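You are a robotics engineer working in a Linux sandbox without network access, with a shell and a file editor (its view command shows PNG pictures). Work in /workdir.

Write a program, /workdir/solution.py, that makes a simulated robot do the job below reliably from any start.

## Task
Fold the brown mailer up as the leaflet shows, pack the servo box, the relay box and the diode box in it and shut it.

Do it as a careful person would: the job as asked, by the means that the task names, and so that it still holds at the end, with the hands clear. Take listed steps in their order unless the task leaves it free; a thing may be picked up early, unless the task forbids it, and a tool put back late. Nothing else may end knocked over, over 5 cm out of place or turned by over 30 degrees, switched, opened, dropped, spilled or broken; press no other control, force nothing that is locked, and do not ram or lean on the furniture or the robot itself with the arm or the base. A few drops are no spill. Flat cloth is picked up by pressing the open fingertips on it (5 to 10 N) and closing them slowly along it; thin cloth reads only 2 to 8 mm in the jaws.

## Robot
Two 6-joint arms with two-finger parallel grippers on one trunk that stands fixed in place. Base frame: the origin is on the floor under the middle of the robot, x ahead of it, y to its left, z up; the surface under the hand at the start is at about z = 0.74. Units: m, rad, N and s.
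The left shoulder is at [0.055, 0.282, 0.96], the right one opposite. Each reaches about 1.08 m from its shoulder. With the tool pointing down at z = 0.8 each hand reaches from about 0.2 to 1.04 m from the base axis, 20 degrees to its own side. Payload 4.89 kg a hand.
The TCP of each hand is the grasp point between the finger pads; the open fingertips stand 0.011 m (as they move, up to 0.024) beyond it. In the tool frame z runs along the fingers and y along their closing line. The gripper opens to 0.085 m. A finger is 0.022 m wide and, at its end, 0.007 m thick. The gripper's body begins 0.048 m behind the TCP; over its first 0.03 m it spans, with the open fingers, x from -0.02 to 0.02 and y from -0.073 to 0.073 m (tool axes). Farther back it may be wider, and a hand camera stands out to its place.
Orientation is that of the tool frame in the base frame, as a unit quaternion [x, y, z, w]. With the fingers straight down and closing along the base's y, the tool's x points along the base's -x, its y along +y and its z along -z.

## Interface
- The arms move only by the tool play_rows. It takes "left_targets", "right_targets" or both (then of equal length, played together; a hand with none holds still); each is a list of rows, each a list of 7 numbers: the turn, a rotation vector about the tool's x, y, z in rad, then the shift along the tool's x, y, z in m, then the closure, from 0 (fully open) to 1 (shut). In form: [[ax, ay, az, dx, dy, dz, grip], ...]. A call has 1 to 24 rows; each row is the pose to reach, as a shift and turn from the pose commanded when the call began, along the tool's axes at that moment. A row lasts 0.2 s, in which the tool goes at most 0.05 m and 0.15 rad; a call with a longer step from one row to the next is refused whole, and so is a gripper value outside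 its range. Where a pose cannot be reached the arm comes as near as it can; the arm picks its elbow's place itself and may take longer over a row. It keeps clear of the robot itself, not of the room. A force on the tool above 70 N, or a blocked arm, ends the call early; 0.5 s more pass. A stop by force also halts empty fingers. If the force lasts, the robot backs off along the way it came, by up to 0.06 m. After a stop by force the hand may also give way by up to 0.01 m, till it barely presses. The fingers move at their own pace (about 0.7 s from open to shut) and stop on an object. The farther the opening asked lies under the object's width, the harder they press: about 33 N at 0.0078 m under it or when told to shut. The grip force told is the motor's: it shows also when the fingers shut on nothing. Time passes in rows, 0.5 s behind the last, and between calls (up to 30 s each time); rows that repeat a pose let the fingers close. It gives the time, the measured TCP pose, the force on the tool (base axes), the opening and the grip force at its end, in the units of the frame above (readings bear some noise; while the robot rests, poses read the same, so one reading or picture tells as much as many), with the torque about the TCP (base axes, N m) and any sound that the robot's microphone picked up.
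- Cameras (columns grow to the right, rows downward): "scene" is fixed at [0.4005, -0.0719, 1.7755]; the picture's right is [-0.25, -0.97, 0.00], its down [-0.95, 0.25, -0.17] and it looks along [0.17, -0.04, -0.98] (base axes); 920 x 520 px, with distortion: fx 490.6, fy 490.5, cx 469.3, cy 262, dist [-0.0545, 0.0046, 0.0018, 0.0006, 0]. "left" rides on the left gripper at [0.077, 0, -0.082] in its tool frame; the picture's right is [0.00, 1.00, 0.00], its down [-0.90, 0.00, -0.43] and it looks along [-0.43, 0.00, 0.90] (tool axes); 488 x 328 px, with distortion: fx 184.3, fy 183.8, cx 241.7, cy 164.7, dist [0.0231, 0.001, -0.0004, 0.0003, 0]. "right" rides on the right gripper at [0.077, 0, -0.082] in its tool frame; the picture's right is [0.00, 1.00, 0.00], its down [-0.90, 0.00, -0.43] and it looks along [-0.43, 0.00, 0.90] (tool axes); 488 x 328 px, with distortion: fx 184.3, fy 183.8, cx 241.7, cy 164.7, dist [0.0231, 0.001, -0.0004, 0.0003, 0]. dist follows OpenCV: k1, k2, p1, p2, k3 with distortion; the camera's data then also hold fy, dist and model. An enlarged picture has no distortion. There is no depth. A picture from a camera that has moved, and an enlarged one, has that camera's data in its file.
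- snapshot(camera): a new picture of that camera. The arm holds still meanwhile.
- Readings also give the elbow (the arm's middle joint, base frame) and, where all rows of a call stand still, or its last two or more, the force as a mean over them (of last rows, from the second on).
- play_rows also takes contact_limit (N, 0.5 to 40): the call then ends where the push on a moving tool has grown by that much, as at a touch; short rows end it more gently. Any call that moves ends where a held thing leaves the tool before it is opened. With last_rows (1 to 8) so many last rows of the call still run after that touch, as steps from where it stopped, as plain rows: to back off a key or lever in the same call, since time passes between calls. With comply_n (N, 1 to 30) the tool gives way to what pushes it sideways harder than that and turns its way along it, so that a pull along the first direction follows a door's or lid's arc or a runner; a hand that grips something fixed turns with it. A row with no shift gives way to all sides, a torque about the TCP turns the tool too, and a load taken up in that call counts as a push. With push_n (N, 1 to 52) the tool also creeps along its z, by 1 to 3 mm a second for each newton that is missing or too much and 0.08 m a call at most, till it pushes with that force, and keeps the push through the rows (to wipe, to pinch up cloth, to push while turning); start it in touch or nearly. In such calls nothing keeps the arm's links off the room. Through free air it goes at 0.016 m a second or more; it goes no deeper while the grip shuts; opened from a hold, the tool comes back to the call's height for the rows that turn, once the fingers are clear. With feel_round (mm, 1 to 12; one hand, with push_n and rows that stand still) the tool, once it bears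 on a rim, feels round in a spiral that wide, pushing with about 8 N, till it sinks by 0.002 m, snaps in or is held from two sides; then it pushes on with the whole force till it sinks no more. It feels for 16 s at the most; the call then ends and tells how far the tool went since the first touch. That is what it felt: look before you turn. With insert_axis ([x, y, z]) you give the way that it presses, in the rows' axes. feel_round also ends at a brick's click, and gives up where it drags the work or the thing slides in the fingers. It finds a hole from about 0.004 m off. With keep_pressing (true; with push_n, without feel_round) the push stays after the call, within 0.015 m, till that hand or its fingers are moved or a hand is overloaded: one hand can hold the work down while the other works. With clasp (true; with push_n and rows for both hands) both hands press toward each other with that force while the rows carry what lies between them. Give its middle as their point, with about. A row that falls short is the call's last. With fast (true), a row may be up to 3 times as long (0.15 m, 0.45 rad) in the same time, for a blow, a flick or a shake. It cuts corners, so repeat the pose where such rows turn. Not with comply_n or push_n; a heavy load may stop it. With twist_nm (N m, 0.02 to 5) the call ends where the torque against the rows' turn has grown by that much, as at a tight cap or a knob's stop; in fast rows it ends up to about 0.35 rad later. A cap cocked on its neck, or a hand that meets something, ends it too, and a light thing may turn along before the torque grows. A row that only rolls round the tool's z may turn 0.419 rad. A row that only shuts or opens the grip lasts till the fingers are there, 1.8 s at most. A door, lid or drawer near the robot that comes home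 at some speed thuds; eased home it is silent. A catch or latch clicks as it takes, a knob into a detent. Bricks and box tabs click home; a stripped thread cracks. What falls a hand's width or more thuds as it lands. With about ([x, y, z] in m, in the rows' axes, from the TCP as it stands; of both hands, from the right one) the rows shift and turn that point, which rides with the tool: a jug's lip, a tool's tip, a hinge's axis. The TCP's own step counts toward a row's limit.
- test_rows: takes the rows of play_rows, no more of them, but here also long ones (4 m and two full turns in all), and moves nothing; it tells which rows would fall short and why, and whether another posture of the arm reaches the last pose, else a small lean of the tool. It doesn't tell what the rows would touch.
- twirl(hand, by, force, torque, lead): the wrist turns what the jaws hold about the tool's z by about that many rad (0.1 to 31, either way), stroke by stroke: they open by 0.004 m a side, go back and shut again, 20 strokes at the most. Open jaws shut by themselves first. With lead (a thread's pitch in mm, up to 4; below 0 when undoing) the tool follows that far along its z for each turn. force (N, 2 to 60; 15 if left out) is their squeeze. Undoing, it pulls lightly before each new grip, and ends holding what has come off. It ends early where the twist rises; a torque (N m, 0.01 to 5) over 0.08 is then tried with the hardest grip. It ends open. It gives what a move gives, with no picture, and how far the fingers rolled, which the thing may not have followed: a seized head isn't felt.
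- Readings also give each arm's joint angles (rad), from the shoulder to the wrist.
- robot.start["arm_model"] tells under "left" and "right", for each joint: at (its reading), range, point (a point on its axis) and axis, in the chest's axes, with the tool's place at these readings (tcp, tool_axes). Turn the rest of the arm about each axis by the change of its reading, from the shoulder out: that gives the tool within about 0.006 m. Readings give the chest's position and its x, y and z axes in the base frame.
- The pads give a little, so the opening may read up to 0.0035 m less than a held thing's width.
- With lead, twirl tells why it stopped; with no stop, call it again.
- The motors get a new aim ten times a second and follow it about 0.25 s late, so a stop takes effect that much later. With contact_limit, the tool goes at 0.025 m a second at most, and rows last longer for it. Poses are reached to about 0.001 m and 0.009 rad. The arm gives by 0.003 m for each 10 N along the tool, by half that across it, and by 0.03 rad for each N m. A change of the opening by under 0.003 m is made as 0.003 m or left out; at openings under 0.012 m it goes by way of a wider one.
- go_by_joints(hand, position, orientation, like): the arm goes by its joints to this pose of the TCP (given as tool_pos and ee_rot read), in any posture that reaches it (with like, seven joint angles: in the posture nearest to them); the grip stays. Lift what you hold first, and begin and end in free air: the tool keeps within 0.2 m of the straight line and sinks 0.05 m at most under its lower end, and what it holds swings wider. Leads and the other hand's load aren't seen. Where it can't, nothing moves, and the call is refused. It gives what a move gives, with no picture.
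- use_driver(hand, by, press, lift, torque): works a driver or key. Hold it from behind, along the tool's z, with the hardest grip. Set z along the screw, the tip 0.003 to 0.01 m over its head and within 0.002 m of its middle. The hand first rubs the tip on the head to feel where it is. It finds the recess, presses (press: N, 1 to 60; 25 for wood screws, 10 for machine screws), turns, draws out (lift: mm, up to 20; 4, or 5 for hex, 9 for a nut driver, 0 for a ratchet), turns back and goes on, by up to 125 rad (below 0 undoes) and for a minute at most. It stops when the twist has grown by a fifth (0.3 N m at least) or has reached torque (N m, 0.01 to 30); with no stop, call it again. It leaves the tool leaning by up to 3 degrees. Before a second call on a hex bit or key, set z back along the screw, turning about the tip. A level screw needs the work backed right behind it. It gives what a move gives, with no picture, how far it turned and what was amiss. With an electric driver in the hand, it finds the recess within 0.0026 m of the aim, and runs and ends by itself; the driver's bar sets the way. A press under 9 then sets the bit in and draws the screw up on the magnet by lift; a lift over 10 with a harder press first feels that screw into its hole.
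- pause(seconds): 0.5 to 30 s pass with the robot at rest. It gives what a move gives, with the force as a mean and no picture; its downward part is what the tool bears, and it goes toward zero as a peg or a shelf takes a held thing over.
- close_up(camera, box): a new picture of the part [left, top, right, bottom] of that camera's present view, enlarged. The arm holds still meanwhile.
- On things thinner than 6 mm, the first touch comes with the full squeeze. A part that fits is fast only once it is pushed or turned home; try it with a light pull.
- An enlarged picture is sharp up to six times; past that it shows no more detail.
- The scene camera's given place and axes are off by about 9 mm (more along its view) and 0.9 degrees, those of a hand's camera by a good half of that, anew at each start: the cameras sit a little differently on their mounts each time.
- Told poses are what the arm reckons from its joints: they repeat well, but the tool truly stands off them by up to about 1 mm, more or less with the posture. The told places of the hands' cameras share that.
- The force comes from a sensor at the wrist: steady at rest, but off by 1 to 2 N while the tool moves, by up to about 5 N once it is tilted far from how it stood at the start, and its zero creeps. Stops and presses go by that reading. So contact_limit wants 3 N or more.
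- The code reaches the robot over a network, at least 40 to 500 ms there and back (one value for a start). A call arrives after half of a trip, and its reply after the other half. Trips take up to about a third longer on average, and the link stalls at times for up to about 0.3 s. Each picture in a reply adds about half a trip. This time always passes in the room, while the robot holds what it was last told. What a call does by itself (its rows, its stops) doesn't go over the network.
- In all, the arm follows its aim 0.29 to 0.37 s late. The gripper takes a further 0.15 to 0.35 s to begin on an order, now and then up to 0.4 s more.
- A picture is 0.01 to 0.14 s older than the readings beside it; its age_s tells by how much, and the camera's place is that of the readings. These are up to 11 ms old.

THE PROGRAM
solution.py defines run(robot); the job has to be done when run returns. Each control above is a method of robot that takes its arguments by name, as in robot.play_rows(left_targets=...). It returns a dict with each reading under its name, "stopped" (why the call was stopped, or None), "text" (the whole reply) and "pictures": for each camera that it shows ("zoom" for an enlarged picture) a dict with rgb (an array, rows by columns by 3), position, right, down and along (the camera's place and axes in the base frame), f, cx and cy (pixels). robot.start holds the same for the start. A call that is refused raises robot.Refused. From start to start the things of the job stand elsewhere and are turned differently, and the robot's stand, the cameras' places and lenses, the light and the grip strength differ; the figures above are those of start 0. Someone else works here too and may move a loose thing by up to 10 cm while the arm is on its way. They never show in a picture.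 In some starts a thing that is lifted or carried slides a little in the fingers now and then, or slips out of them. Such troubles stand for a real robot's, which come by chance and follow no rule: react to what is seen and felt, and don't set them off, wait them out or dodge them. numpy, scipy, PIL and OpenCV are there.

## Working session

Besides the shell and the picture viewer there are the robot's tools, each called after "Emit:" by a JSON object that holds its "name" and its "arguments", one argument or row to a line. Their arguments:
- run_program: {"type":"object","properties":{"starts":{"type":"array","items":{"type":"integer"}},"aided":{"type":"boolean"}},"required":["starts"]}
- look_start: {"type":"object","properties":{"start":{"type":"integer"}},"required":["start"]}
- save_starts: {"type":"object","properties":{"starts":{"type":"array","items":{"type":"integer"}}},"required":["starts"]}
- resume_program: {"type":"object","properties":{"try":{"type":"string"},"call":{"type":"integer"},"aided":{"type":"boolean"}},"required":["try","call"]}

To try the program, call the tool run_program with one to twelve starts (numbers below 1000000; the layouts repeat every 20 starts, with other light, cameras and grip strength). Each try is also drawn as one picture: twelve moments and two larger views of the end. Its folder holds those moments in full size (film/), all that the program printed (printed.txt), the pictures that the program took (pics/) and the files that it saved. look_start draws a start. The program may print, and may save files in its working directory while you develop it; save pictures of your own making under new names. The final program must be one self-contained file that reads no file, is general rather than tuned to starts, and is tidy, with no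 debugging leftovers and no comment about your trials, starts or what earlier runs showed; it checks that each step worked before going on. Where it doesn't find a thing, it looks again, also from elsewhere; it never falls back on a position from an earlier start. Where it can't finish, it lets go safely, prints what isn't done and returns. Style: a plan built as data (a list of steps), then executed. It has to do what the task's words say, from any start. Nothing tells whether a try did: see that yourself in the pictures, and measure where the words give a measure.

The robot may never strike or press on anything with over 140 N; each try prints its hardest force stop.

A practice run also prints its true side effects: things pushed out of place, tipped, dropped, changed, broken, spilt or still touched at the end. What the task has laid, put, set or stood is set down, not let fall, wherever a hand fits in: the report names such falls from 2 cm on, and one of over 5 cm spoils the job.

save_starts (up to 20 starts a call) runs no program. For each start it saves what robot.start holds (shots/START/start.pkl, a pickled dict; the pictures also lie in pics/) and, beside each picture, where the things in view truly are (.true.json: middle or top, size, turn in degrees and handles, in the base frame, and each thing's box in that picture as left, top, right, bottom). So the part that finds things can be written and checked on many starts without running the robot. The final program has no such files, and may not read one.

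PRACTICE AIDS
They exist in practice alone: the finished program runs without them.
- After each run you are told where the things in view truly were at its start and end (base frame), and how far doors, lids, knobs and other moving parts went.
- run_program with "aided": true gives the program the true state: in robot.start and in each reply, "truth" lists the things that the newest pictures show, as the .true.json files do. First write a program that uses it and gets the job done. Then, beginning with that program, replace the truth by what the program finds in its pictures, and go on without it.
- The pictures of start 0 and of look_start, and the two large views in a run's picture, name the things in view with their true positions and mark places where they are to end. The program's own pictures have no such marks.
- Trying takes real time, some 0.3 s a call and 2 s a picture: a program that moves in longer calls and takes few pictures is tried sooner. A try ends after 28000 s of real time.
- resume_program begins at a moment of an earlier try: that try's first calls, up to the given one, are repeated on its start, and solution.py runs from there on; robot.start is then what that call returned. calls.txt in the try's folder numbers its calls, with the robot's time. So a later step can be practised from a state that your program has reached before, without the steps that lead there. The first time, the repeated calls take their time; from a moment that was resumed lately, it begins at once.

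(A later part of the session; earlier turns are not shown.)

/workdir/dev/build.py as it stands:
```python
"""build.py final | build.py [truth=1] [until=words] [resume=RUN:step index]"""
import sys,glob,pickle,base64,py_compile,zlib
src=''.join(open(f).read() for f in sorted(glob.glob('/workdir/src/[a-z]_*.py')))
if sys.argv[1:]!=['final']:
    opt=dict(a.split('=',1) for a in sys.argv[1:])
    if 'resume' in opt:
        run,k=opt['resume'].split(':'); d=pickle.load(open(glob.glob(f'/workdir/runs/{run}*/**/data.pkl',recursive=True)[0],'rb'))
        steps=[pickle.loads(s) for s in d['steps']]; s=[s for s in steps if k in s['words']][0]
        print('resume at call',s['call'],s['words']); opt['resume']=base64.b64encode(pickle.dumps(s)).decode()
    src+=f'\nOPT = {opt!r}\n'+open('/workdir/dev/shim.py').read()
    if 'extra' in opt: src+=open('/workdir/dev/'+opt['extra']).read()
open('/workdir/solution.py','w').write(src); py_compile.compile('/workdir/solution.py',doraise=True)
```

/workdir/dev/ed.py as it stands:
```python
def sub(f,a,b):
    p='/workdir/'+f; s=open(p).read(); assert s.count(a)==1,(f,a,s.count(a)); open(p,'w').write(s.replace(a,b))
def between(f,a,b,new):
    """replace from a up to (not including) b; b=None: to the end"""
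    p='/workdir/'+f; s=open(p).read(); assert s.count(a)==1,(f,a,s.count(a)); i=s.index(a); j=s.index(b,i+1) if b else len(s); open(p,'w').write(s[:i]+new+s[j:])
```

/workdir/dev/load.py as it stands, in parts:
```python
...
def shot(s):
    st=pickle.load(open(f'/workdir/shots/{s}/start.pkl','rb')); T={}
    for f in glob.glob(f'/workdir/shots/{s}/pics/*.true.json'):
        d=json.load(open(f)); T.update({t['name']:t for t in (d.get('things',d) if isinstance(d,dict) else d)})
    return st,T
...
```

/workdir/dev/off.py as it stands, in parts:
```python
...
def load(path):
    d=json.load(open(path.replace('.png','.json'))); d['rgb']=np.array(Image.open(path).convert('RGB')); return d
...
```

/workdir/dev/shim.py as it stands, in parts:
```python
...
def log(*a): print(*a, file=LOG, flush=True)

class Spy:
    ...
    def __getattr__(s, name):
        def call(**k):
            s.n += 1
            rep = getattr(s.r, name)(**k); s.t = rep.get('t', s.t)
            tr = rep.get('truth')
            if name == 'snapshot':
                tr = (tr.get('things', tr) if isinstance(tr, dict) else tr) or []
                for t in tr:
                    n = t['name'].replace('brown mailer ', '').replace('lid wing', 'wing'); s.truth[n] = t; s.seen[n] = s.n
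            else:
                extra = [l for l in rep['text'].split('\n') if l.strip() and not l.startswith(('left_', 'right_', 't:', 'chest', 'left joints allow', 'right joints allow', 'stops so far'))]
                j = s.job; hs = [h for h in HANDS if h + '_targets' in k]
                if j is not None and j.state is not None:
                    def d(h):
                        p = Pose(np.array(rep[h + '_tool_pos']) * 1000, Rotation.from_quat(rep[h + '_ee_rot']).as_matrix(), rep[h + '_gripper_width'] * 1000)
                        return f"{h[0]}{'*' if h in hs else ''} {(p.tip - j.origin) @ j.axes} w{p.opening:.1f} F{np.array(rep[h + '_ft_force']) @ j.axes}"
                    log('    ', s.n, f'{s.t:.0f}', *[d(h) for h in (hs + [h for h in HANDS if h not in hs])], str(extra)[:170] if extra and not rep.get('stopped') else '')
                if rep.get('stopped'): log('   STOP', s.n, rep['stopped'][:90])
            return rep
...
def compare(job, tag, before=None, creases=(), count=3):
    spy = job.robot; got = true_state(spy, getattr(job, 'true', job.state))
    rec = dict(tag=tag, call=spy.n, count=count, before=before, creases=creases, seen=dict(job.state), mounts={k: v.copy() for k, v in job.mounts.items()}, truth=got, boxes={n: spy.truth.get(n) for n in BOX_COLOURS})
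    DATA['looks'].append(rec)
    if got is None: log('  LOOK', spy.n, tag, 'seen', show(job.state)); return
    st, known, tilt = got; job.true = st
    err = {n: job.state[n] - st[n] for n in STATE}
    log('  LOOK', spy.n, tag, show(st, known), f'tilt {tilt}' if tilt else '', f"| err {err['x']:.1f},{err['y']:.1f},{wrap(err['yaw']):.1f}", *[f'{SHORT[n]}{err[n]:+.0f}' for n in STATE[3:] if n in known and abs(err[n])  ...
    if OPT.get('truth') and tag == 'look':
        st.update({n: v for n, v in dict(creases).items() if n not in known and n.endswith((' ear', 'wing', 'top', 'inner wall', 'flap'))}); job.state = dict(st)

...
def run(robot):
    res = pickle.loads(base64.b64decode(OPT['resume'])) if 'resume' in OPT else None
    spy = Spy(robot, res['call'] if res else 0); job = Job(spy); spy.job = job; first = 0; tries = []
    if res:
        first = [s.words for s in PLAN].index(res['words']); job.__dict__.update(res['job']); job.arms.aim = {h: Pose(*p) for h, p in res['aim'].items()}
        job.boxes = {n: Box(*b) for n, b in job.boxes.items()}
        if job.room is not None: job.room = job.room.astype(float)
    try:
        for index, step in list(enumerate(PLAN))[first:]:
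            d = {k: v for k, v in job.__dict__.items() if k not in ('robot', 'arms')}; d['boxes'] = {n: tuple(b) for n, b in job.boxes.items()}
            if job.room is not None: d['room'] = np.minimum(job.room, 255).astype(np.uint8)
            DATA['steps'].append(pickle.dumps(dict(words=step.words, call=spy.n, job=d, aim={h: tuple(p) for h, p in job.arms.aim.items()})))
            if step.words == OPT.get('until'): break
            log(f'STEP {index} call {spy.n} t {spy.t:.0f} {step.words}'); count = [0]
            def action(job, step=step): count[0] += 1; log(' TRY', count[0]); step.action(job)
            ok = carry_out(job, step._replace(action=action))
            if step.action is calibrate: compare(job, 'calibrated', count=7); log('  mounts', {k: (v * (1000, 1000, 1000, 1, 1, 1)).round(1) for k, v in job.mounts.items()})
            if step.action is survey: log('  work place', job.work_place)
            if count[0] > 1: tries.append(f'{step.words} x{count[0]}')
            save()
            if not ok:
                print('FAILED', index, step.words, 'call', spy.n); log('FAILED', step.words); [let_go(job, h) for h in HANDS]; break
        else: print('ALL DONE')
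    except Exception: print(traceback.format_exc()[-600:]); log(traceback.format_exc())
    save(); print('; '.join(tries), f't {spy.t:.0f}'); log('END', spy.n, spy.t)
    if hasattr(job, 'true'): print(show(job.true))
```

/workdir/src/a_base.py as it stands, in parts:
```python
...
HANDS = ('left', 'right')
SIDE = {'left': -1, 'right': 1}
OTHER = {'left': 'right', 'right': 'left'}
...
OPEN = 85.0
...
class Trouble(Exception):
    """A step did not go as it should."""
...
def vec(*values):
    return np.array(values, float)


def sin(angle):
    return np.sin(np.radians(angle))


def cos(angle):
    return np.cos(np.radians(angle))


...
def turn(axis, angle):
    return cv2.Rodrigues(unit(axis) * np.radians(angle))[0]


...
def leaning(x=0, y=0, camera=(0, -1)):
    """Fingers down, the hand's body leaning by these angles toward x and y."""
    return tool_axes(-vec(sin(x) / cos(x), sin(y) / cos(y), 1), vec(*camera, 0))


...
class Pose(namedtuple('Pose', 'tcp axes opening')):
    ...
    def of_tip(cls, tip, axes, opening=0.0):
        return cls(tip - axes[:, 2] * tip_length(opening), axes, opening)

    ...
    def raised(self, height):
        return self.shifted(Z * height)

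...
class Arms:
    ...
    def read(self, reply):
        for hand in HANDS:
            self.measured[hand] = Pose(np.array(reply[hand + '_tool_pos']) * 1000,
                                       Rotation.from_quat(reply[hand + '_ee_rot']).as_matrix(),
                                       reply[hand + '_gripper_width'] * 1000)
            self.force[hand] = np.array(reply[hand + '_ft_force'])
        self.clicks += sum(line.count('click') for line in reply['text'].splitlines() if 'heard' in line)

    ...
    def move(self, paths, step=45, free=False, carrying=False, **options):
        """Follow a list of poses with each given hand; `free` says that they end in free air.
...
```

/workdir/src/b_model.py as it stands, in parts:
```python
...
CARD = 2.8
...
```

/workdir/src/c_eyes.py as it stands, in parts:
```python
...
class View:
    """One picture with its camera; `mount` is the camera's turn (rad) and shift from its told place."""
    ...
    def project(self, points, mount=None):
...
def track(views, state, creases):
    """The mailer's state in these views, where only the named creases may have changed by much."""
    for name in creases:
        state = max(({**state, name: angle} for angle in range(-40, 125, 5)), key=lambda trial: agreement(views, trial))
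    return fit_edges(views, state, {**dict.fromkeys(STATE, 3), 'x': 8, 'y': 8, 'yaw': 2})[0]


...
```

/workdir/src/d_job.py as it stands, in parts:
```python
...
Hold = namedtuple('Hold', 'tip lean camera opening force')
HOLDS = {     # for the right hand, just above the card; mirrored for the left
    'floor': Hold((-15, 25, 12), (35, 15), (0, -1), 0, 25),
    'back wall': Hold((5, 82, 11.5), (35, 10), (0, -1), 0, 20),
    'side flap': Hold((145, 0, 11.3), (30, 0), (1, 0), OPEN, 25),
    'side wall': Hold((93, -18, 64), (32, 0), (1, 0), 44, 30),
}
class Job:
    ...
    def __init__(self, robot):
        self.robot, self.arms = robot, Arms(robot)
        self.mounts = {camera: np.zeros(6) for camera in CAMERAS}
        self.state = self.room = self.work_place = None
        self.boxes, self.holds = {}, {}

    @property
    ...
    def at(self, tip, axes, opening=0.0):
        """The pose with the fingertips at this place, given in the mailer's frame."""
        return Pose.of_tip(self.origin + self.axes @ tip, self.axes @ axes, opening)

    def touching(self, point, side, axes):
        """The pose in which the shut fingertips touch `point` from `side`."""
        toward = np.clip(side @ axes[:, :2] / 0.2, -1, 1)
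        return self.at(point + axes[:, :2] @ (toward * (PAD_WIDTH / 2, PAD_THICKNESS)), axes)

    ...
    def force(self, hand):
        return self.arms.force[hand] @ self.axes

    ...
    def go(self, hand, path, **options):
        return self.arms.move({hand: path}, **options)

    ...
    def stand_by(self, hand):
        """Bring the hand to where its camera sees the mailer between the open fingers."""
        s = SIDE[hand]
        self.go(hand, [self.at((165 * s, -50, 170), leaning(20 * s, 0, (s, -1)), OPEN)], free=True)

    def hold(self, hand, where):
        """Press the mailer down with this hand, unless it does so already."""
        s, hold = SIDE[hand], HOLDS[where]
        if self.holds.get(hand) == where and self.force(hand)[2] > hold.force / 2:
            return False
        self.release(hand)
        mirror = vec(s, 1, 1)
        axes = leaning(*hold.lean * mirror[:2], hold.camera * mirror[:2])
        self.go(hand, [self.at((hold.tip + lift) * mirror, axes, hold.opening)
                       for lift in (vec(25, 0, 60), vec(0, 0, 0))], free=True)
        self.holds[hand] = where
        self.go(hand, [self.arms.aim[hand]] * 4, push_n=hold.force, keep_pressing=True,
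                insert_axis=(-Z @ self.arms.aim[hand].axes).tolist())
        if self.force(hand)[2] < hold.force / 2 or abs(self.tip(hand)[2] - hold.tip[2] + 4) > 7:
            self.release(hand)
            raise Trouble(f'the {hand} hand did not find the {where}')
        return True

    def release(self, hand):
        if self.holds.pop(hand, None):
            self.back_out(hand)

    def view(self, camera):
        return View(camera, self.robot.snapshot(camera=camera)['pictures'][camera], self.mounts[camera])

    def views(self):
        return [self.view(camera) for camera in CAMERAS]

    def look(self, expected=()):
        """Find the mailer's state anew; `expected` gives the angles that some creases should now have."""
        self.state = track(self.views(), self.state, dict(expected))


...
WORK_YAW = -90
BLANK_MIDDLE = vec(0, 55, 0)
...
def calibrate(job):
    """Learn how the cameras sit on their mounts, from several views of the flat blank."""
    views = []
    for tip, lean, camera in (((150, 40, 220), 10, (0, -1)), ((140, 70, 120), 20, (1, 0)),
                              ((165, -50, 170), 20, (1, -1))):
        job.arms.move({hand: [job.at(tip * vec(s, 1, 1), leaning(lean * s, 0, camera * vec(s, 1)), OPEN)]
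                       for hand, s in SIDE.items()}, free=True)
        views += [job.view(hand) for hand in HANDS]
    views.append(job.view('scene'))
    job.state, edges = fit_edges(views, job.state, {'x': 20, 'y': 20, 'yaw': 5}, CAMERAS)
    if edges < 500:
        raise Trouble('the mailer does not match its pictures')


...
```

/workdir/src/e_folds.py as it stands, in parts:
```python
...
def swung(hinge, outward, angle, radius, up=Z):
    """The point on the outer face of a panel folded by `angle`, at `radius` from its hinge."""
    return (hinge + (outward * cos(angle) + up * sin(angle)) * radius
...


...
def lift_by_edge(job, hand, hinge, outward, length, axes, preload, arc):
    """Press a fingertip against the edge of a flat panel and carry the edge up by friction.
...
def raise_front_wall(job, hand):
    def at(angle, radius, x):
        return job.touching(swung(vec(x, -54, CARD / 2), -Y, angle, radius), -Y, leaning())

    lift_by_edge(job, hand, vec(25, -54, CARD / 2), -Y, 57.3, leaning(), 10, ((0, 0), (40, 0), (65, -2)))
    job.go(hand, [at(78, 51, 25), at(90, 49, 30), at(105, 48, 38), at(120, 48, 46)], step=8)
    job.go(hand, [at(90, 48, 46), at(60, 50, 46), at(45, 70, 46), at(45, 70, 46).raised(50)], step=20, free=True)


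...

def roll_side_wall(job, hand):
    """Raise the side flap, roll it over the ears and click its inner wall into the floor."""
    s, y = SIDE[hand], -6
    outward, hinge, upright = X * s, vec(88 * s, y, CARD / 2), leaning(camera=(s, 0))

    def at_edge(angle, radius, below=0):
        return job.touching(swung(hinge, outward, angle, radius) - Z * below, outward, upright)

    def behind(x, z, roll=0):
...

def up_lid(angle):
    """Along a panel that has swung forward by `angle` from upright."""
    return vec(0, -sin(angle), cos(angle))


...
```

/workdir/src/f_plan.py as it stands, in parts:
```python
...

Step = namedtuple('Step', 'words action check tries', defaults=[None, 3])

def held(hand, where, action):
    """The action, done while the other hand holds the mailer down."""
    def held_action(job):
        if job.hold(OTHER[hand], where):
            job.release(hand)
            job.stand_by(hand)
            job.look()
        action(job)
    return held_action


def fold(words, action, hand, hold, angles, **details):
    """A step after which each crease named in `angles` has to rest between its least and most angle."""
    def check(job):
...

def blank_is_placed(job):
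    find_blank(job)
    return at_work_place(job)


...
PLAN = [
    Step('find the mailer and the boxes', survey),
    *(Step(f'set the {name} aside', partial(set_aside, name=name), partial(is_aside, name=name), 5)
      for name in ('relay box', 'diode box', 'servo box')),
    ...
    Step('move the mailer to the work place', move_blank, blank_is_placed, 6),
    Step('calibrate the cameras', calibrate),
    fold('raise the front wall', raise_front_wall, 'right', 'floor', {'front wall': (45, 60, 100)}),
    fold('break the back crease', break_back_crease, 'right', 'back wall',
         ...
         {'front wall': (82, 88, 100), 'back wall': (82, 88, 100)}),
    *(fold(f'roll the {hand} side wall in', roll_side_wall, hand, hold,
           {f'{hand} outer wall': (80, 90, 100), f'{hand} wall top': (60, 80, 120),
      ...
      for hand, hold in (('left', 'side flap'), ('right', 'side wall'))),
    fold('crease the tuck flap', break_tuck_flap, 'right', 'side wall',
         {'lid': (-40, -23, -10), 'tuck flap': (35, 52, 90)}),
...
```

```bash
cd /workdir && f=$(ls runs/*/pics/*zoom*.json 2>/dev/null | head -3); echo $f; for x in $f; do cat $x; echo; done; cat start0/pics/000_scene.json; echo; python3 - <<'E'
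exec(open('dev/load.py').read())
for s in range(20):
    st,T=shot(s)
    p=st['pictures']['scene']
    print(s,np.array(p['position']),np.array(p['along']),round(p['f']),p['rgb'].shape[:2],round(st['pictures']['left']['f']),st['pictures']['left']['rgb'].shape[:2],'| mailer',np.array(T['brown mailer']['centre'][:2]),T['brown mailer']['yaw'],'|',[(n,round(t['size'][2]*1000)) for n,t in T.items() if 'mailer' not in n and 'box' not in n.split()[-1:] and 'size' in t])
E
```

```text
runs/002_start13/pics/001_zoom.json runs/002_start13/pics/002_zoom.json runs/002_start13/pics/003_zoom.json
{"position": [0.492, -0.0584, 1.7399], "right": [-0.1819, -0.9833, 0.0], "down": [-0.9635, 0.1782, -0.1998], "along": [0.1964, -0.0363, -0.9798], "f": 1495.7, "cx": 669.0, "cy": 787.6, "age_s": 0.03}
{"position": [0.492, -0.0584, 1.7399], "right": [-0.1819, -0.9833, 0.0], "down": [-0.9635, 0.1782, -0.1998], "along": [0.1964, -0.0363, -0.9798], "f": 3137.3, "cx": 1299.8, "cy": 1457.9, "age_s": 0.052}
{"position": [0.492, -0.0584, 1.7399], "right": [-0.1819, -0.9833, 0.0], "down": [-0.9635, 0.1782, -0.1998], "along": [0.1964, -0.0363, -0.9798], "f": 3200.4, "cx": 519.6, "cy": 1475.2, "age_s": 0.05}
{"position": [0.4005, -0.0719, 1.7755], "right": [-0.2548, -0.967, 0.0], "down": [-0.9523, 0.2509, -0.1736], "along": [0.1679, -0.0442, -0.9848], "f": 490.6, "cx": 469.3, "cy": 262.0, "fy": 490.5, "dist": [-0.0545, 0.0046, 0.0018, 0.0006, 0], "model": "radial", "age_s": 0.025}
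0 [ 0.4  -0.07  1.78] [ 0.17 -0.04 -0.98] 491 (520, 920) 184 (328, 488) | mailer [0.5 0. ] 60.0 | []
1 [ 0.36 -0.1   1.78] [ 0.29  0.11 -0.95] 607 (520, 920) 184 (328, 488) | mailer [ 0.61 -0.02] -17.0 | []
2 [ 0.44 -0.12  1.76] [ 0.14  0.14 -0.98] 542 (520, 920) 184 (328, 488) | mailer [ 0.52 -0.06] -68.0 | []
3 [ 0.32 -0.02  1.76] [ 0.31  0.06 -0.95] 522 (520, 920) 184 (328, 488) | mailer [ 0.52 -0.02] -105.0 | []
4 [ 0.45 -0.16  1.68] [ 0.22  0.19 -0.96] 508 (520, 920) 184 (328, 488) | mailer [ 0.56 -0.05] 23.0 | []
5 [ 0.29 -0.14  1.75] [ 0.28  0.13 -0.95] 547 (520, 920) 184 (328, 488) | mailer [ 0.45 -0.04] -72.0 | [('switch carton', 40), ('magnet carton', 40), ('resistor carton', 40)]
6 [0.42 0.05 1.75] [ 0.07  0.14 -0.99] 531 (520, 920) 184 (328, 488) | mailer [0.6  0.17] -141.0 | []
7 [0.39 0.09 1.74] [ 0.13 -0.1  -0.99] 434 (520, 920) 184 (328, 488) | mailer [0.49 0.01] -74.0 | [('switch carton', 40)]
8 [0.45 0.12 1.76] [ 0.07 -0.08 -0.99] 482 (520, 920) 184 (328, 488) | mailer [0.56 0.09] -88.0 | []
9 [0.29 0.06 1.8 ] [ 0.2   0.01 -0.98] 448 (520, 920) 184 (328, 488) | mailer [0.61 0.08] 158.0 | []
10 [ 0.42 -0.01  1.78] [ 0.18  0.06 -0.98] 470 (520, 920) 184 (328, 488) | mailer [0.64 0.04] -81.0 | []
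11 [ 0.31 -0.02  1.72] [ 0.3  -0.   -0.96] 494 (520, 920) 184 (328, 488) | mailer [0.63 0.02] -101.0 | []
12 [ 0.51 -0.09  1.73] [ 0.23  0.09 -0.97] 526 (520, 920) 184 (328, 488) | mailer [ 0.66 -0.08] 45.0 | []
13 [ 0.49 -0.06  1.74] [ 0.2  -0.04 -0.98] 511 (520, 920) 184 (328, 488) | mailer [ 0.63 -0.02] 64.0 | []
14 [ 0.47 -0.17  1.75] [ 0.19  0.1  -0.98] 537 (520, 920) 184 (328, 488) | mailer [ 0.58 -0.12] 17.0 | []
15 [0.38 0.03 1.7 ] [ 0.2   0.04 -0.98] 576 (520, 920) 184 (328, 488) | mailer [0.53 0.1 ] -150.0 | []
16 [ 0.06 -0.09  1.99] [ 0.36 -0.03 -0.93] 669 (520, 920) 184 (328, 488) | mailer [ 0.4  -0.03] -130.0 | []
17 [0.58 0.23 1.75] [ 0.19 -0.24 -0.95] 537 (520, 920) 184 (328, 488) | mailer [0.79 0.05] 115.0 | []
18 [ 0.36 -0.09  1.74] [ 0.18  0.12 -0.98] 577 (520, 920) 184 (328, 488) | mailer [ 0.46 -0.03] 48.0 | []
19 [0.44 0.06 1.75] [ 0.11 -0.02 -0.99] 446 (520, 920) 184 (328, 488) | mailer [ 0.6  -0.01] -56.0 | []
```

```bash
cd /workdir && cat runs/040_start16/log.txt | cut -c1-170 | sed -n '375,470p'; grep -E "STEP|TRY|LOOK|STOP|FAIL" runs/040_start12/log.txt | cut -c1-150 | tail -30
```

```text
     378 600 r* [164.5 -50.5 170.2] w85.2 F[ 0.3  1.1 -0.1] l [-93.9 -18.1 130. ] w52.8 F[ 1.3  0.6 -1.1] 
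     379 601 r* [164.6 -50.6 190.1] w85.2 F[0.2 0.7 0. ] l [-94.  -18.2 130. ] w52.8 F[ 1.2  0.4 -0.8] 
     380 602 r* [164.6 -50.  170.6] w85.2 F[ 0.4  1.2 -0.3] l [-93.9 -18.1 130. ] w52.8 F[ 1.   0.5 -1.1] 
  LOOK 383 look (452.0,-77.9,-85.5) FW=90 BW?=89 LID=-21 TF=49 LFE?=90 LBE?=90 LOW=90 LWT=80 LIW=99 RFE=90 RBE?=86 ROW=90 RWT=80 RIW?=99  | err -0.0,-0.6,0.0 RFE-5 RLW-6
 TRY 2
     384 603 l* [-92.9 -17.6  64.8] w44.8 F[ 1.5  0.6 -0.2] r [157.6 -53.5 170.5] w85.2 F[0.1 1.2 0. ] 
     385 606 l* [-93.5 -16.1  55.5] w47.2 F[-0.2  1.2 22.5] r [157.5 -53.7 170.7] w85.2 F[ 0.1  1.1 -0.3] 
     386 608 r* [165.5 -49.8 170. ] w85.2 F[ 0.4  0.7 -0.1] l [-93.3 -15.9  55.2] w48.0 F[-3.9 -1.1 30.5] 
  LOOK 389 look (451.6,-78.0,-85.3) FW=90 BW=89 LID=-21 TF?=49 LFE?=90 LBE?=90 LOW=90 LWT=80 LIW=99 RFE=90 RBE?=86 ROW=90 RWT=80 RIW?=99  | err 0.4,-0.7,0.0 RFE-5
     390 611 r* [109.3  77.7 119.1] w50.4 F[0.2 2.2 0.4] l [-93.4 -15.4  55.2] w47.6 F[-3.  -1.1 30.1] 
     391 613 r* [105.9  77.7 117. ] w2.8 F[0.2 2.  1.4] l [-93.3 -15.4  55.2] w47.6 F[-3.3 -0.6 30.4] 
     392 618 r* [ 67.4  52.5 128. ] w2.8 F[ 4.5 -1.   1.1] l [-93.5 -15.4  54.8] w48.0 F[-4.  -0.5 29.1] 
     393 621 r* [ 91.7  54.5 126.9] w3.2 F[2.4 2.1 0.5] l [-93.5 -15.1  54.7] w48.0 F[-3.6 -0.3 28.8] 
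     394 624 r* [109.   38.7 170.5] w24.8 F[ 0.7  1.3 -0.8] l [-93.5 -15.1  54.6] w47.6 F[-3.5 -0.2 28.1] 
     395 627 r* [129.4  84.7 120.3] w41.2 F[0.2 2.6 0.5] l [-93.2 -15.5  54.4] w48.0 F[-3.   0.1 29.5] 
     396 630 r* [ 86.7  73.  124.9] w44.4 F[ 1.1  2.7 -0.1] l [-93.4 -15.5  54.3] w48.0 F[-3.7  0.3 29.3] 
     397 633 r* [ 59.9  77.6 123.2] w12.0 F[2.1 1.9 0.5] l [-93.4 -15.4  54.2] w48.0 F[-3.3  0.7 28.8] 
     398 635 r* [ 59.9  78.5 122.3] w6.4 F[0.5 4.2 1.9] l [-93.2 -15.4  54.1] w48.0 F[-2.8  0.2 28.4] 
     399 639 r* [123.4  82.4 189.5] w75.6 F[-0.3  2.6  0.6] l [-93.4 -15.2  54. ] w48.0 F[-2.4  0.5 29.2] 
     400 641 r* [165.2 -49.7 168.5] w83.6 F[ 0.3  1.2 -0.2] l [-93.4 -15.3  54. ] w48.0 F[-2.9  0.5 28.7] 
  LOOK 403 look (452.4,-79.2,-85.1) FW=90 BW=90 LID=-20 TF?=49 LFE?=90 LBE?=90 LOW=90 LWT=80 LIW=99 RFE=90 RBE?=86 ROW=90 RWT=80 RIW?=99 RLW=94  | err 0.2,-0.8,0.1 RFE-5
STEP 24 call 403 t 641 fold the left wing in
 TRY 1
     404 644 r* [ 92.9 -18.6  63.8] w43.6 F[ 0.3  1.4 -0.5] l [-94.6 -15.7  53.9] w48.4 F[-1.9  1.  28.8] 
     405 646 r* [ 93.9 -17.5  55.7] w46.8 F[ 2.1 -0.1 25.6] l [-94.6 -15.8  53.9] w48.0 F[-2.1  1.2 28.3] 
     406 647 l* [-92.8 -17.8 100.4] w43.2 F[ 1.1  0.4 -0.6] r [ 94.  -17.   55.7] w46.4 F[ 3.3 -0.5 29.9] 
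   STOP 406 stopped in row 2 (left hand): the held thing left the tool; the commanded pose is now the 
     407 648 l* [-94.4 -16.  114.8] w43.2 F[ 1.6  0.7 -1.2] r [ 94.  -16.9  55.7] w46.4 F[ 2.9 -0.8 30.1] 
     408 650 l* [-165.4  -50.4  170.6] w84.8 F[ 0.4  0.2 -0.6] r [ 94.  -16.9  55.7] w46.4 F[ 3.1 -1.  30.4] 
  LOOK 411 look (452.6,-79.2,-85.1) FW=90 BW=90 LID=-20 TF=49 LFE=90 LBE?=90 LOW=90 LWT=80 LIW?=99 RFE=90 RBE?=86 ROW=90 RWT=80 RIW=99 RLW=94  | err 0.4,-1.2,0.0 LFE-6 LW
     412 653 l* [-109.3   77.8  118.5] w50.4 F[ 1.   0.5 -1.7] r [ 93.9 -17.1  55.6] w46.4 F[ 2.6 -0.7 30. ] 
     413 655 l* [-107.3   76.6  117.9] w3.2 F[ 0.6  0.  -0.7] r [ 94.  -17.1  55.6] w46.4 F[ 3.3 -0.6 29.2] 
     414 660 l* [-66.6  50.4 128.1] w3.2 F[2.1 2.3 2.2] r [ 94.3 -17.1  55.3] w46.4 F[ 3.9 -0.4 29.2] 
     415 663 l* [-91.7  52.7 127.6] w3.2 F[1.4 2.1 3.2] r [ 94.3 -17.   55.2] w46.8 F[ 4.2 -0.3 28.1] 
     416 665 l* [-109.7   36.3  170.5] w24.8 F[ 2.3  1.7 -0.6] r [ 94.2 -17.1  55.3] w46.4 F[ 4.2 -0.5 28.9] 
     417 669 l* [-129.9   83.2  120.8] w40.8 F[ 1.2  0.4 -1.7] r [ 94.3 -17.1  55.2] w46.4 F[ 4.6 -0.2 27.7] 
     418 672 l* [-86.4  71.2 125.3] w44.0 F[-0.3  0.5 -1.9] r [ 94.4 -17.2  55. ] w46.8 F[ 3.7  0.1 29.8] 
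     419 675 l* [-60.   75.6 123.2] w14.4 F[-0.1  0.3 -1.8] r [ 94.4 -17.2  54.9] w46.8 F[ 4.   0.6 29.6] 
     420 677 l* [-59.6  77.3 122.8] w6.4 F[ 1.2  1.3 -1.8] r [ 94.4 -17.2  54.9] w46.8 F[ 3.3  0.1 29.4] 
     421 682 l* [-123.8   79.8  189.7] w75.6 F[ 1.2  0.5 -1.6] r [ 94.4 -17.   54.3] w46.8 F[ 4.   0.3 28.7] 
     422 684 l* [-164.9  -48.9  170.3] w83.6 F[0.6 0.5 0. ] r [ 94.4 -17.   54.3] w46.8 F[ 4.2  0.7 28.3] 
  LOOK 425 look (453.4,-78.2,-85.1) FW=90 BW=90 LID=-20 TF?=49 LFE=90 LBE?=90 LOW=90 LWT=80 LIW?=99 LLW=94 RFE?=90 RBE?=86 ROW=90 RWT=80 RIW=99 RLW=94  | err 0.7,-0.8,-0.
STEP 25 call 425 t 684 shut the lid
 TRY 1
     426 687 l* [ -9.2  62.2 147.1] w83.6 F[-0.7 -0.8  0.1] r [ 95.3 -17.9  54.2] w46.8 F[ 3.5  0.6 28.7] 
     427 692 l* [-10.3 -61.1 124.1] w84.0 F[0.6 0.8 1.3] r [ 95.3 -17.9  54.2] w46.8 F[ 3.5  0.3 28.5] 
     428 694 l* [-10.3 -40.8 117.2] w42.4 F[-1.7 -0.1  1.7] r [ 95.5 -17.9  53.9] w47.2 F[ 4.   0.8 29.2] 
     429 696 l* [-10.4 -21.4  99.3] w28.0 F[0.5 1.  3. ] r [ 96.3 -18.1  52.9] w47.2 F[ 6.9 -0.5 29.7] 
   STOP 429 stopped in row 9 (left hand): the held thing left the tool; the commanded pose is now the 
     430 697 l* [-10.3 -22.8 100. ] w34.4 F[-0.5 -3.1  3.4] r [ 96.3 -18.1  52.8] w47.2 F[ 6.7 -0.4 28.8] 
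     431 700 l* [-10.1 -29.2  76.9] w40.0 F[ 1.3 -1.2  3.5] r [ 96.3 -17.9  52.8] w47.2 F[ 6.4 -0.  28.6] 
     432 703 l* [-10.  -54.6  59.4] w70.4 F[ 0.4 -0.   3. ] r [ 96.3 -17.9  52.6] w47.2 F[ 6.2 -0.  28.5] 
     433 704 l* [-10.1 -54.5 138.7] w70.4 F[-0.4  0.5  0.2] r [ 96.2 -17.9  52.6] w47.2 F[ 6.4  0.1 28.7] 
     434 706 l* [-163.6  -49.7  169.6] w83.6 F[ 0.4 -0.  -0.1] r [ 96.2 -17.9  52.4] w47.6 F[ 7.1 -0.2 28.9] 
  LOOK 437 look (453.6,-77.2,-85.1) FW=90 BW=91 LID=90 TF=90 LFE=90 LBE?=90 LOW=90 LWT=80 LIW=99 LLW=94 RFE?=90 RBE?=86 ROW=90 RWT=80 RIW=99 RLW=94  | err 0.2,-0.7,-0.2 L
STEP 26 call 437 t 706 take the hands away
 TRY 1
     438 708 l* [-165.4  -49.9  170. ] w83.6 F[ 0.5  0.5 -0.3] r [ 97.1 -18.2  52.5] w47.6 F[ 6.6 -0.3 29.6] 
     439 709 r* [ 94.6 -19.5 102. ] w44.0 F[ 0.4  1.6 -0.4] l [-165.3  -49.7  169.7] w83.6 F[ 0.6  0.3 -0.1] 
   STOP 439 stopped in row 2 (right hand): the held thing left the tool; the commanded pose is now the
     440 710 r* [ 95.5 -18.9 115. ] w44.0 F[ 0.   1.6 -0.6] l [-165.4  -49.6  169.7] w83.6 F[ 0.5  0.5 -0.4] 
     441 712 r* [165.1 -50.2 169.9] w85.2 F[-0.1  0.7 -0.5] l [-165.3  -49.6  169.7] w83.6 F[ 0.6  0.4 -0.3] 
END 441 712.4
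STEP 0 call 0 t 0 find the mailer and the boxes
 TRY 1
  LOOK 4 blank (661.1,-79.2,44.6)   | err -7.0,-10.8,-0.5
STEP 1 call 4 t 2 set the relay box aside
 TRY 1
   STOP 14 stopped in row 1 (right hand): the force on the tool changed by as much as was asked; the 
STEP 2 call 18 t 25 set the diode box aside
 TRY 1
   STOP 31 stopped in row 1 (right hand): the force on the tool changed by as much as was asked; the 
STEP 3 call 35 t 49 set the servo box aside
 TRY 1
   STOP 46 stopped in row 1 (left hand): the force on the tool changed by as much as was asked; the c
STEP 4 call 51 t 82 find the mailer again
 TRY 1
  LOOK 55 blank (661.1,-79.2,44.6)   | err -6.6,-10.9,-0.4
STEP 5 call 55 t 84 move the mailer to the work place
 TRY 1
  LOOK 65 blank (656.2,-85.3,44.3)   | err -6.8,-10.5,-0.4
 TRY 2
  LOOK 75 blank (646.8,-90.9,44.8)   | err -6.1,-10.3,-0.3
 TRY 3
  LOOK 85 blank (547.4,-52.7,-9.0)   | err -4.6,-10.2,-0.4
 TRY 4
  LOOK 95 blank (546.3,-52.5,-9.1)   | err -4.7,-10.2,-0.3
 TRY 5
  LOOK 105 blank (545.8,-53.3,-9.5)   | err -5.3,-10.2,-0.4
 TRY 6
  LOOK 115 blank (545.3,-52.7,-9.2)   | err -4.9,-10.5,-0.3
FAILED move the mailer to the work place
```

```bash
cd /workdir && cat runs/040_start16/log.txt | cut -c1-170 | sed -n '362,375p'; python3 - <<'E'
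exec(open('dev/ed.py').read())
# ---- hold
between('src/d_job.py','    def hold(self, hand, where):','    def release(self, hand):','''    def is_holding(self, hand, where):
        """Whether the hand still presses where it did: a loaded fingertip creeps, and the mailer may be moved."""
        name, seat = self.holds.get(hand, (None, None))
        return (name == where and self.force(hand)[2] > HOLDS[where].force / 2
                and (abs(self.tip(hand) - seat) < (5, 5, 1.3)).all())

    def hold(self, hand, where):
        """Press the mailer down with this hand."""
        hold, mirror = HOLDS[where], vec(SIDE[hand], 1, 1)
        self.release(hand)
        axes = leaning(*hold.lean * mirror[:2], hold.camera * mirror[:2])
        self.go(hand, [self.at((hold.tip + lift) * mirror, axes, hold.opening)
                       for lift in (vec(25, 0, 60), vec(0, 0, 0))], free=True)
        self.go(hand, [self.arms.aim[hand]] * 4, push_n=hold.force, keep_pressing=True,
                insert_axis=(-Z @ self.arms.aim[hand].axes).tolist())
        self.holds[hand] = where, self.tip(hand)
        if self.force(hand)[2] < hold.force / 2 or abs(self.tip(hand)[2] - hold.tip[2] + 5) > 7:
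            self.release(hand)
            raise Trouble(f'the {hand} hand did not find the {where}')

''')
sub('src/d_job.py',"Hold((93, -18, 64), (32, 0), (1, 0), 44, 30)","Hold((91.5, -18, 65), (32, 0), (1, 0), 44, 30)")
sub('src/d_job.py',"self.boxes, self.holds = {}, {}","self.boxes, self.holds = {}, {}\n        self.tabs_home = dict.fromkeys(HANDS, 0)")
between('src/f_plan.py','    def held_action(job):','    return held_action','''    def held_action(job):
        for _ in range(4):
            if job.is_holding(OTHER[hand], where):
                return action(job)
            job.hold(OTHER[hand], where)
            job.release(hand)
            job.stand_by(hand)
            job.look()
        raise Trouble('the mailer does not stay under the hand')
''')
# ---- calibrate
between('src/d_job.py','    views = []\n    for tip, lean, camera in','    views.append(job.view(\'scene\'))','''    views, axes, middle = [], turn(Z, WORK_YAW), job.origin + job.axes @ BLANK_MIDDLE
    middle[0] = np.clip(middle[0], 460, 580)
    for tip, lean, camera in (((150, -15, 220), 10, (0, -1)), ((140, 15, 120), 20, (1, 0)),
                              ((165, -105, 170), 20, (1, -1))):
        job.arms.move({hand: [Pose.of_tip(middle + axes @ (tip * vec(s, 1, 1)),
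                                          axes @ leaning(lean * s, 0, camera * vec(s, 1)), OPEN)]
                       for hand, s in SIDE.items()}, free=True)
        views += [job.view(hand) for hand in HANDS]
''')
sub('src/f_plan.py',"    Step('find the mailer and the boxes', survey),\n","    Step('find the mailer', find_blank),\n    Step('calibrate the cameras', calibrate),\n    Step('find the boxes and a place to work', survey),\n")
sub('src/f_plan.py',"    Step('calibrate the cameras', calibrate),\n    fold(","    Step('calibrate the cameras at the work place', calibrate),\n    fold(")
E
sed -n '/def look_out/,/^def find_box/p' src/d_job.py
```

```text
     366 585 r* [ -0.3 -27.    9.3] w43.6 F[0.  0.3 0.5] l [-93.1 -18.1  30.5] w42.8 F[ 1.3  0.4 -0.5] 
     367 586 r* [ -0.2 -27.3  35.4] w43.6 F[ 0.3  0.1 -0.4] l [-93.2 -18.1  30.5] w42.8 F[ 1.5  0.4 -0.3] 
     368 588 r* [  0.5 -14.8 100.1] w40.4 F[ 0.4  0.3 -0.5] l [-93.2 -18.   30.5] w42.8 F[ 1.5  1.  -0.3] 
     369 589 r* [  9.9 -14.9 119.6] w85.2 F[-0.4  0.1 -0.1] l [-93.1 -18.1  30.5] w42.8 F[ 1.3  0.6 -0.4] 
     371 591 r* [164.5 -50.5 170.1] w85.2 F[ 0.3  1.  -0.2] l [-93.  -18.1  30.5] w42.8 F[ 1.6  0.8 -0.7] 
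STEP 23 call 371 t 591 fold the right wing in
 TRY 1
     372 593 l* [-92.3 -17.8  90.8] w42.8 F[ 1.1  0.7 -0.7] r [164.6 -50.5 170.1] w85.2 F[-0.1  1.3  0.1] 
     373 594 l* [-93.1 -18.5  64.5] w42.4 F[ 0.9  1.2 -0.7] r [164.5 -50.3 170.1] w85.2 F[0.6 0.9 0.1] 
     374 596 l* [-92.6 -18.3  41. ] w42.4 F[ 1.5  1.1 -0.1] r [164.4 -50.5 170.2] w85.2 F[0.4 1.1 0. ] 
     375 597 l* [-93.3 -18.4  99.6] w42.8 F[ 1.4  0.9 -0.6] r [164.3 -50.4 170.2] w85.2 F[0.5 1.2 0. ] 
     376 598 l* [-93.9 -18.5 101.2] w52.8 F[ 1.   0.9 -0.6] r [164.4 -50.5 170.2] w85.2 F[ 0.6  0.8 -0.1] 
     377 599 l* [-94.  -18.3 129.8] w52.8 F[ 1.1  0.7 -1. ] r [164.5 -50.5 170.2] w85.2 F[0.3 1.1 0. ] 
     378 600 r* [164.5 -50.5 170.2] w85.2 F[ 0.3  1.1 -0.1] l [-93.9 -18.1 130. ] w52.8 F[ 1.3  0.6 -1.1] 
def look_out(job, place=LOOKOUTS[0]):
    """Raise both hands over the table and take a picture with each camera."""
    paths = {}
    for hand, aim in job.arms.aim.items():
        paths[hand] = [aim.raised(max(TABLE + 130 - aim.tcp[2], 0)), Pose(place * vec(1, -SIDE[hand], 1), DOWN, OPEN)]
    job.arms.move(paths, free=True)
    return job.views()


def find_blank(job):
    for place in LOOKOUTS:
        views = look_out(job, place)
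        state, fit = search_blank(views)
        if fit > 0.55:
            job.state, edges = fit_edges(views[1:], state, {'x': 20, 'y': 20, 'yaw': 5})
            if edges > 100:
                return views
    raise Trouble('the flat mailer is not to be seen')


def find_box(job, name, views):
```

```bash
cd /workdir && python3 - <<'E'
exec(open('dev/ed.py').read())
sub('src/e_folds.py',"((0, 0), (40, 0), (65, -2))","((0, 0), (10, 1.5), (40, 2), (65, -0.5))")
between('src/e_folds.py','def roll_side_wall(job, hand):','def up_lid(angle):','''SIDE_GRIP_Y = -6


def at_side_edge(job, hand, angle, radius, below=0):
    s = SIDE[hand]
    edge = swung(vec(88 * s, SIDE_GRIP_Y, CARD / 2), X * s, angle, radius)
    return job.touching(edge - Z * below, X * s, leaning(camera=(s, 0)))


def lift_side_flap(job, hand):
    s, at = SIDE[hand], partial(at_side_edge, job, hand)
    lift_by_edge(job, hand, vec(88 * s, SIDE_GRIP_Y, CARD / 2), X * s, 122, leaning(camera=(s, 0)), 6.5,
                 ((0, 0), (8, 1.5), (15, 2.5), (38, 3.5)))
    job.go(hand, [at(25, 121), at(15, 123), at(12, 135), at(12, 135).raised(70)], step=15, free=True)


def roll_side_wall(job, hand):
    """Carry the side flap up, roll it over the ears and click its inner wall into the floor."""
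    s, at = SIDE[hand], partial(at_side_edge, job, hand)

    def behind(x, z, roll=0):
        return job.at((s * x, SIDE_GRIP_Y, z), leaning(0, -8, (s * cos(roll), -sin(roll))))

    def astride(x, z, opening, lean=8):
        """The inner fingertip at (x, z), the outer one beyond the wall."""
        return job.at((s * (x + opening / 2 * cos(lean)), SIDE_GRIP_Y, z + opening / 2 * sin(lean)),
                      leaning(-lean * s, -8), opening)

    job.go(hand, [at(2, 133).raised(70), at(2, 133)], free=True)
    job.go(hand, [at(2, 119)] + [at(angle, np.interp(angle, (5, 20, 65), (119, 117.5, 116)),
                                    np.interp(angle, (40, 65), (8, 0))) for angle in range(5, 66, 5)], step=8)
    job.go(hand, [behind(125, 108), behind(105, 108), behind(85, 105), behind(68, 94, 30), behind(56, 78, 70),
                  behind(49, 66, 90)], step=8)
    job.go(hand, [astride(49, 66, 15, 0), astride(49, 66, 30, 0), astride(50, 66, 45, 0), astride(50, 45, 45, 0),
                  astride(51, 30, 45, 0), astride(51, 30, 45, 0), astride(58, 27, 38, 4)], step=5)
    for x in (80, 81, 79, 82):
        heard = job.arms.clicks
        job.go(hand, [astride(66, 26, 31), astride(73, 25, 24), astride(77, 25, 19), astride(77, 25, 19)], step=5)
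        for height, opening in ((24, 15), (22, 10), (13, 10)):
            job.go(hand, [astride(x, height, opening)] * 2, step=5)
        job.go(hand, [astride(71, 22, 31)] * 4)
        job.tabs_home[hand] += job.arms.clicks - heard
        if job.tabs_home[hand] >= 2:
            break
    job.go(hand, [astride(71, 100, 31, 0)], free=True)


''')
between('src/f_plan.py',"    *(fold(f'roll the {hand} side wall in'","    fold('crease the tuck flap'","""    *side_steps('left', 'side flap'),
    *side_steps('right', 'side wall'),
""")
sub('src/f_plan.py',"def blank_is_placed(job):",'''def side_steps(hand, hold):
    roll = fold(f'roll the {hand} side wall in', roll_side_wall, hand, hold,
                {f'{hand} outer wall': (75, 90, 105), f'{hand} wall top': (0, 80, 180),
                 f'{hand} inner wall': (0, 100, 180)})
    return (fold(f'lift the {hand} side flap', lift_side_flap, hand, hold, {f'{hand} outer wall': (7, 14, 60)}),
            roll._replace(check=lambda job: roll.check(job) and job.tabs_home[hand] >= 2))


def blank_is_placed(job):''')
sub('src/f_plan.py',"defaults=[None, 3]","defaults=[None, 4]")
# dev: zoomed scene picture in each look
sub('src/d_job.py',"""        self.state = track(self.views(), self.state, dict(expected))
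""","""        self.state = track([self.scene_detail(), *map(self.view, HANDS)], self.state, dict(expected))
""")
sub('src/d_job.py',"    def views(self):","""    def scene_detail(self):
        \"\"\"The scene camera's view of the mailer and the table round it, enlarged.\"\"\"
        corners = self.origin + self.axes @ BLANK_MIDDLE + vec(1, 1, 0) * np.array(list(product((-250, 250), repeat=3)))
        pixels = np.clip(self.overview.project(corners), 0, self.overview.hue.shape[::-1])
        box = [int(v) for v in (*pixels.min(0), *pixels.max(0))]
        return View('scene', self.robot.close_up(camera='scene', box=box)['pictures']['zoom'], self.mounts['scene'])

    def views(self):""")
sub('src/d_job.py',"        self.state = self.room = self.work_place = None\n","        self.overview = View('scene', robot.start['pictures']['scene'], self.mounts['scene'])\n        self.state = self.room = self.work_place = None\n")
sub('dev/shim.py',"if name == 'snapshot':","if name in ('snapshot', 'close_up'):")
sub('dev/shim.py',"log('   STOP', s.n, rep['stopped'][:90])","log('   STOP', s.n, rep['stopped'][:(170 if '70 N' in rep['stopped'] else 60)])")
sub('dev/shim.py',"if k not in ('robot', 'arms')}","if k not in ('robot', 'arms', 'overview')}")
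sub('dev/shim.py',"""        st.update({n: v for n, v in dict(creases).items() if n not in known and n.endswith((' ear', 'wing', 'top', 'inner wall', 'flap'))}); job.state = dict(st)""","""        st.update({n: v for n, v in dict(creases).items() if n not in known}); job.state = dict(st)""")
E
python3 dev/build.py truth=1 && grep -n "scene" dev/shim.py | head
```

```text
(no output)
```

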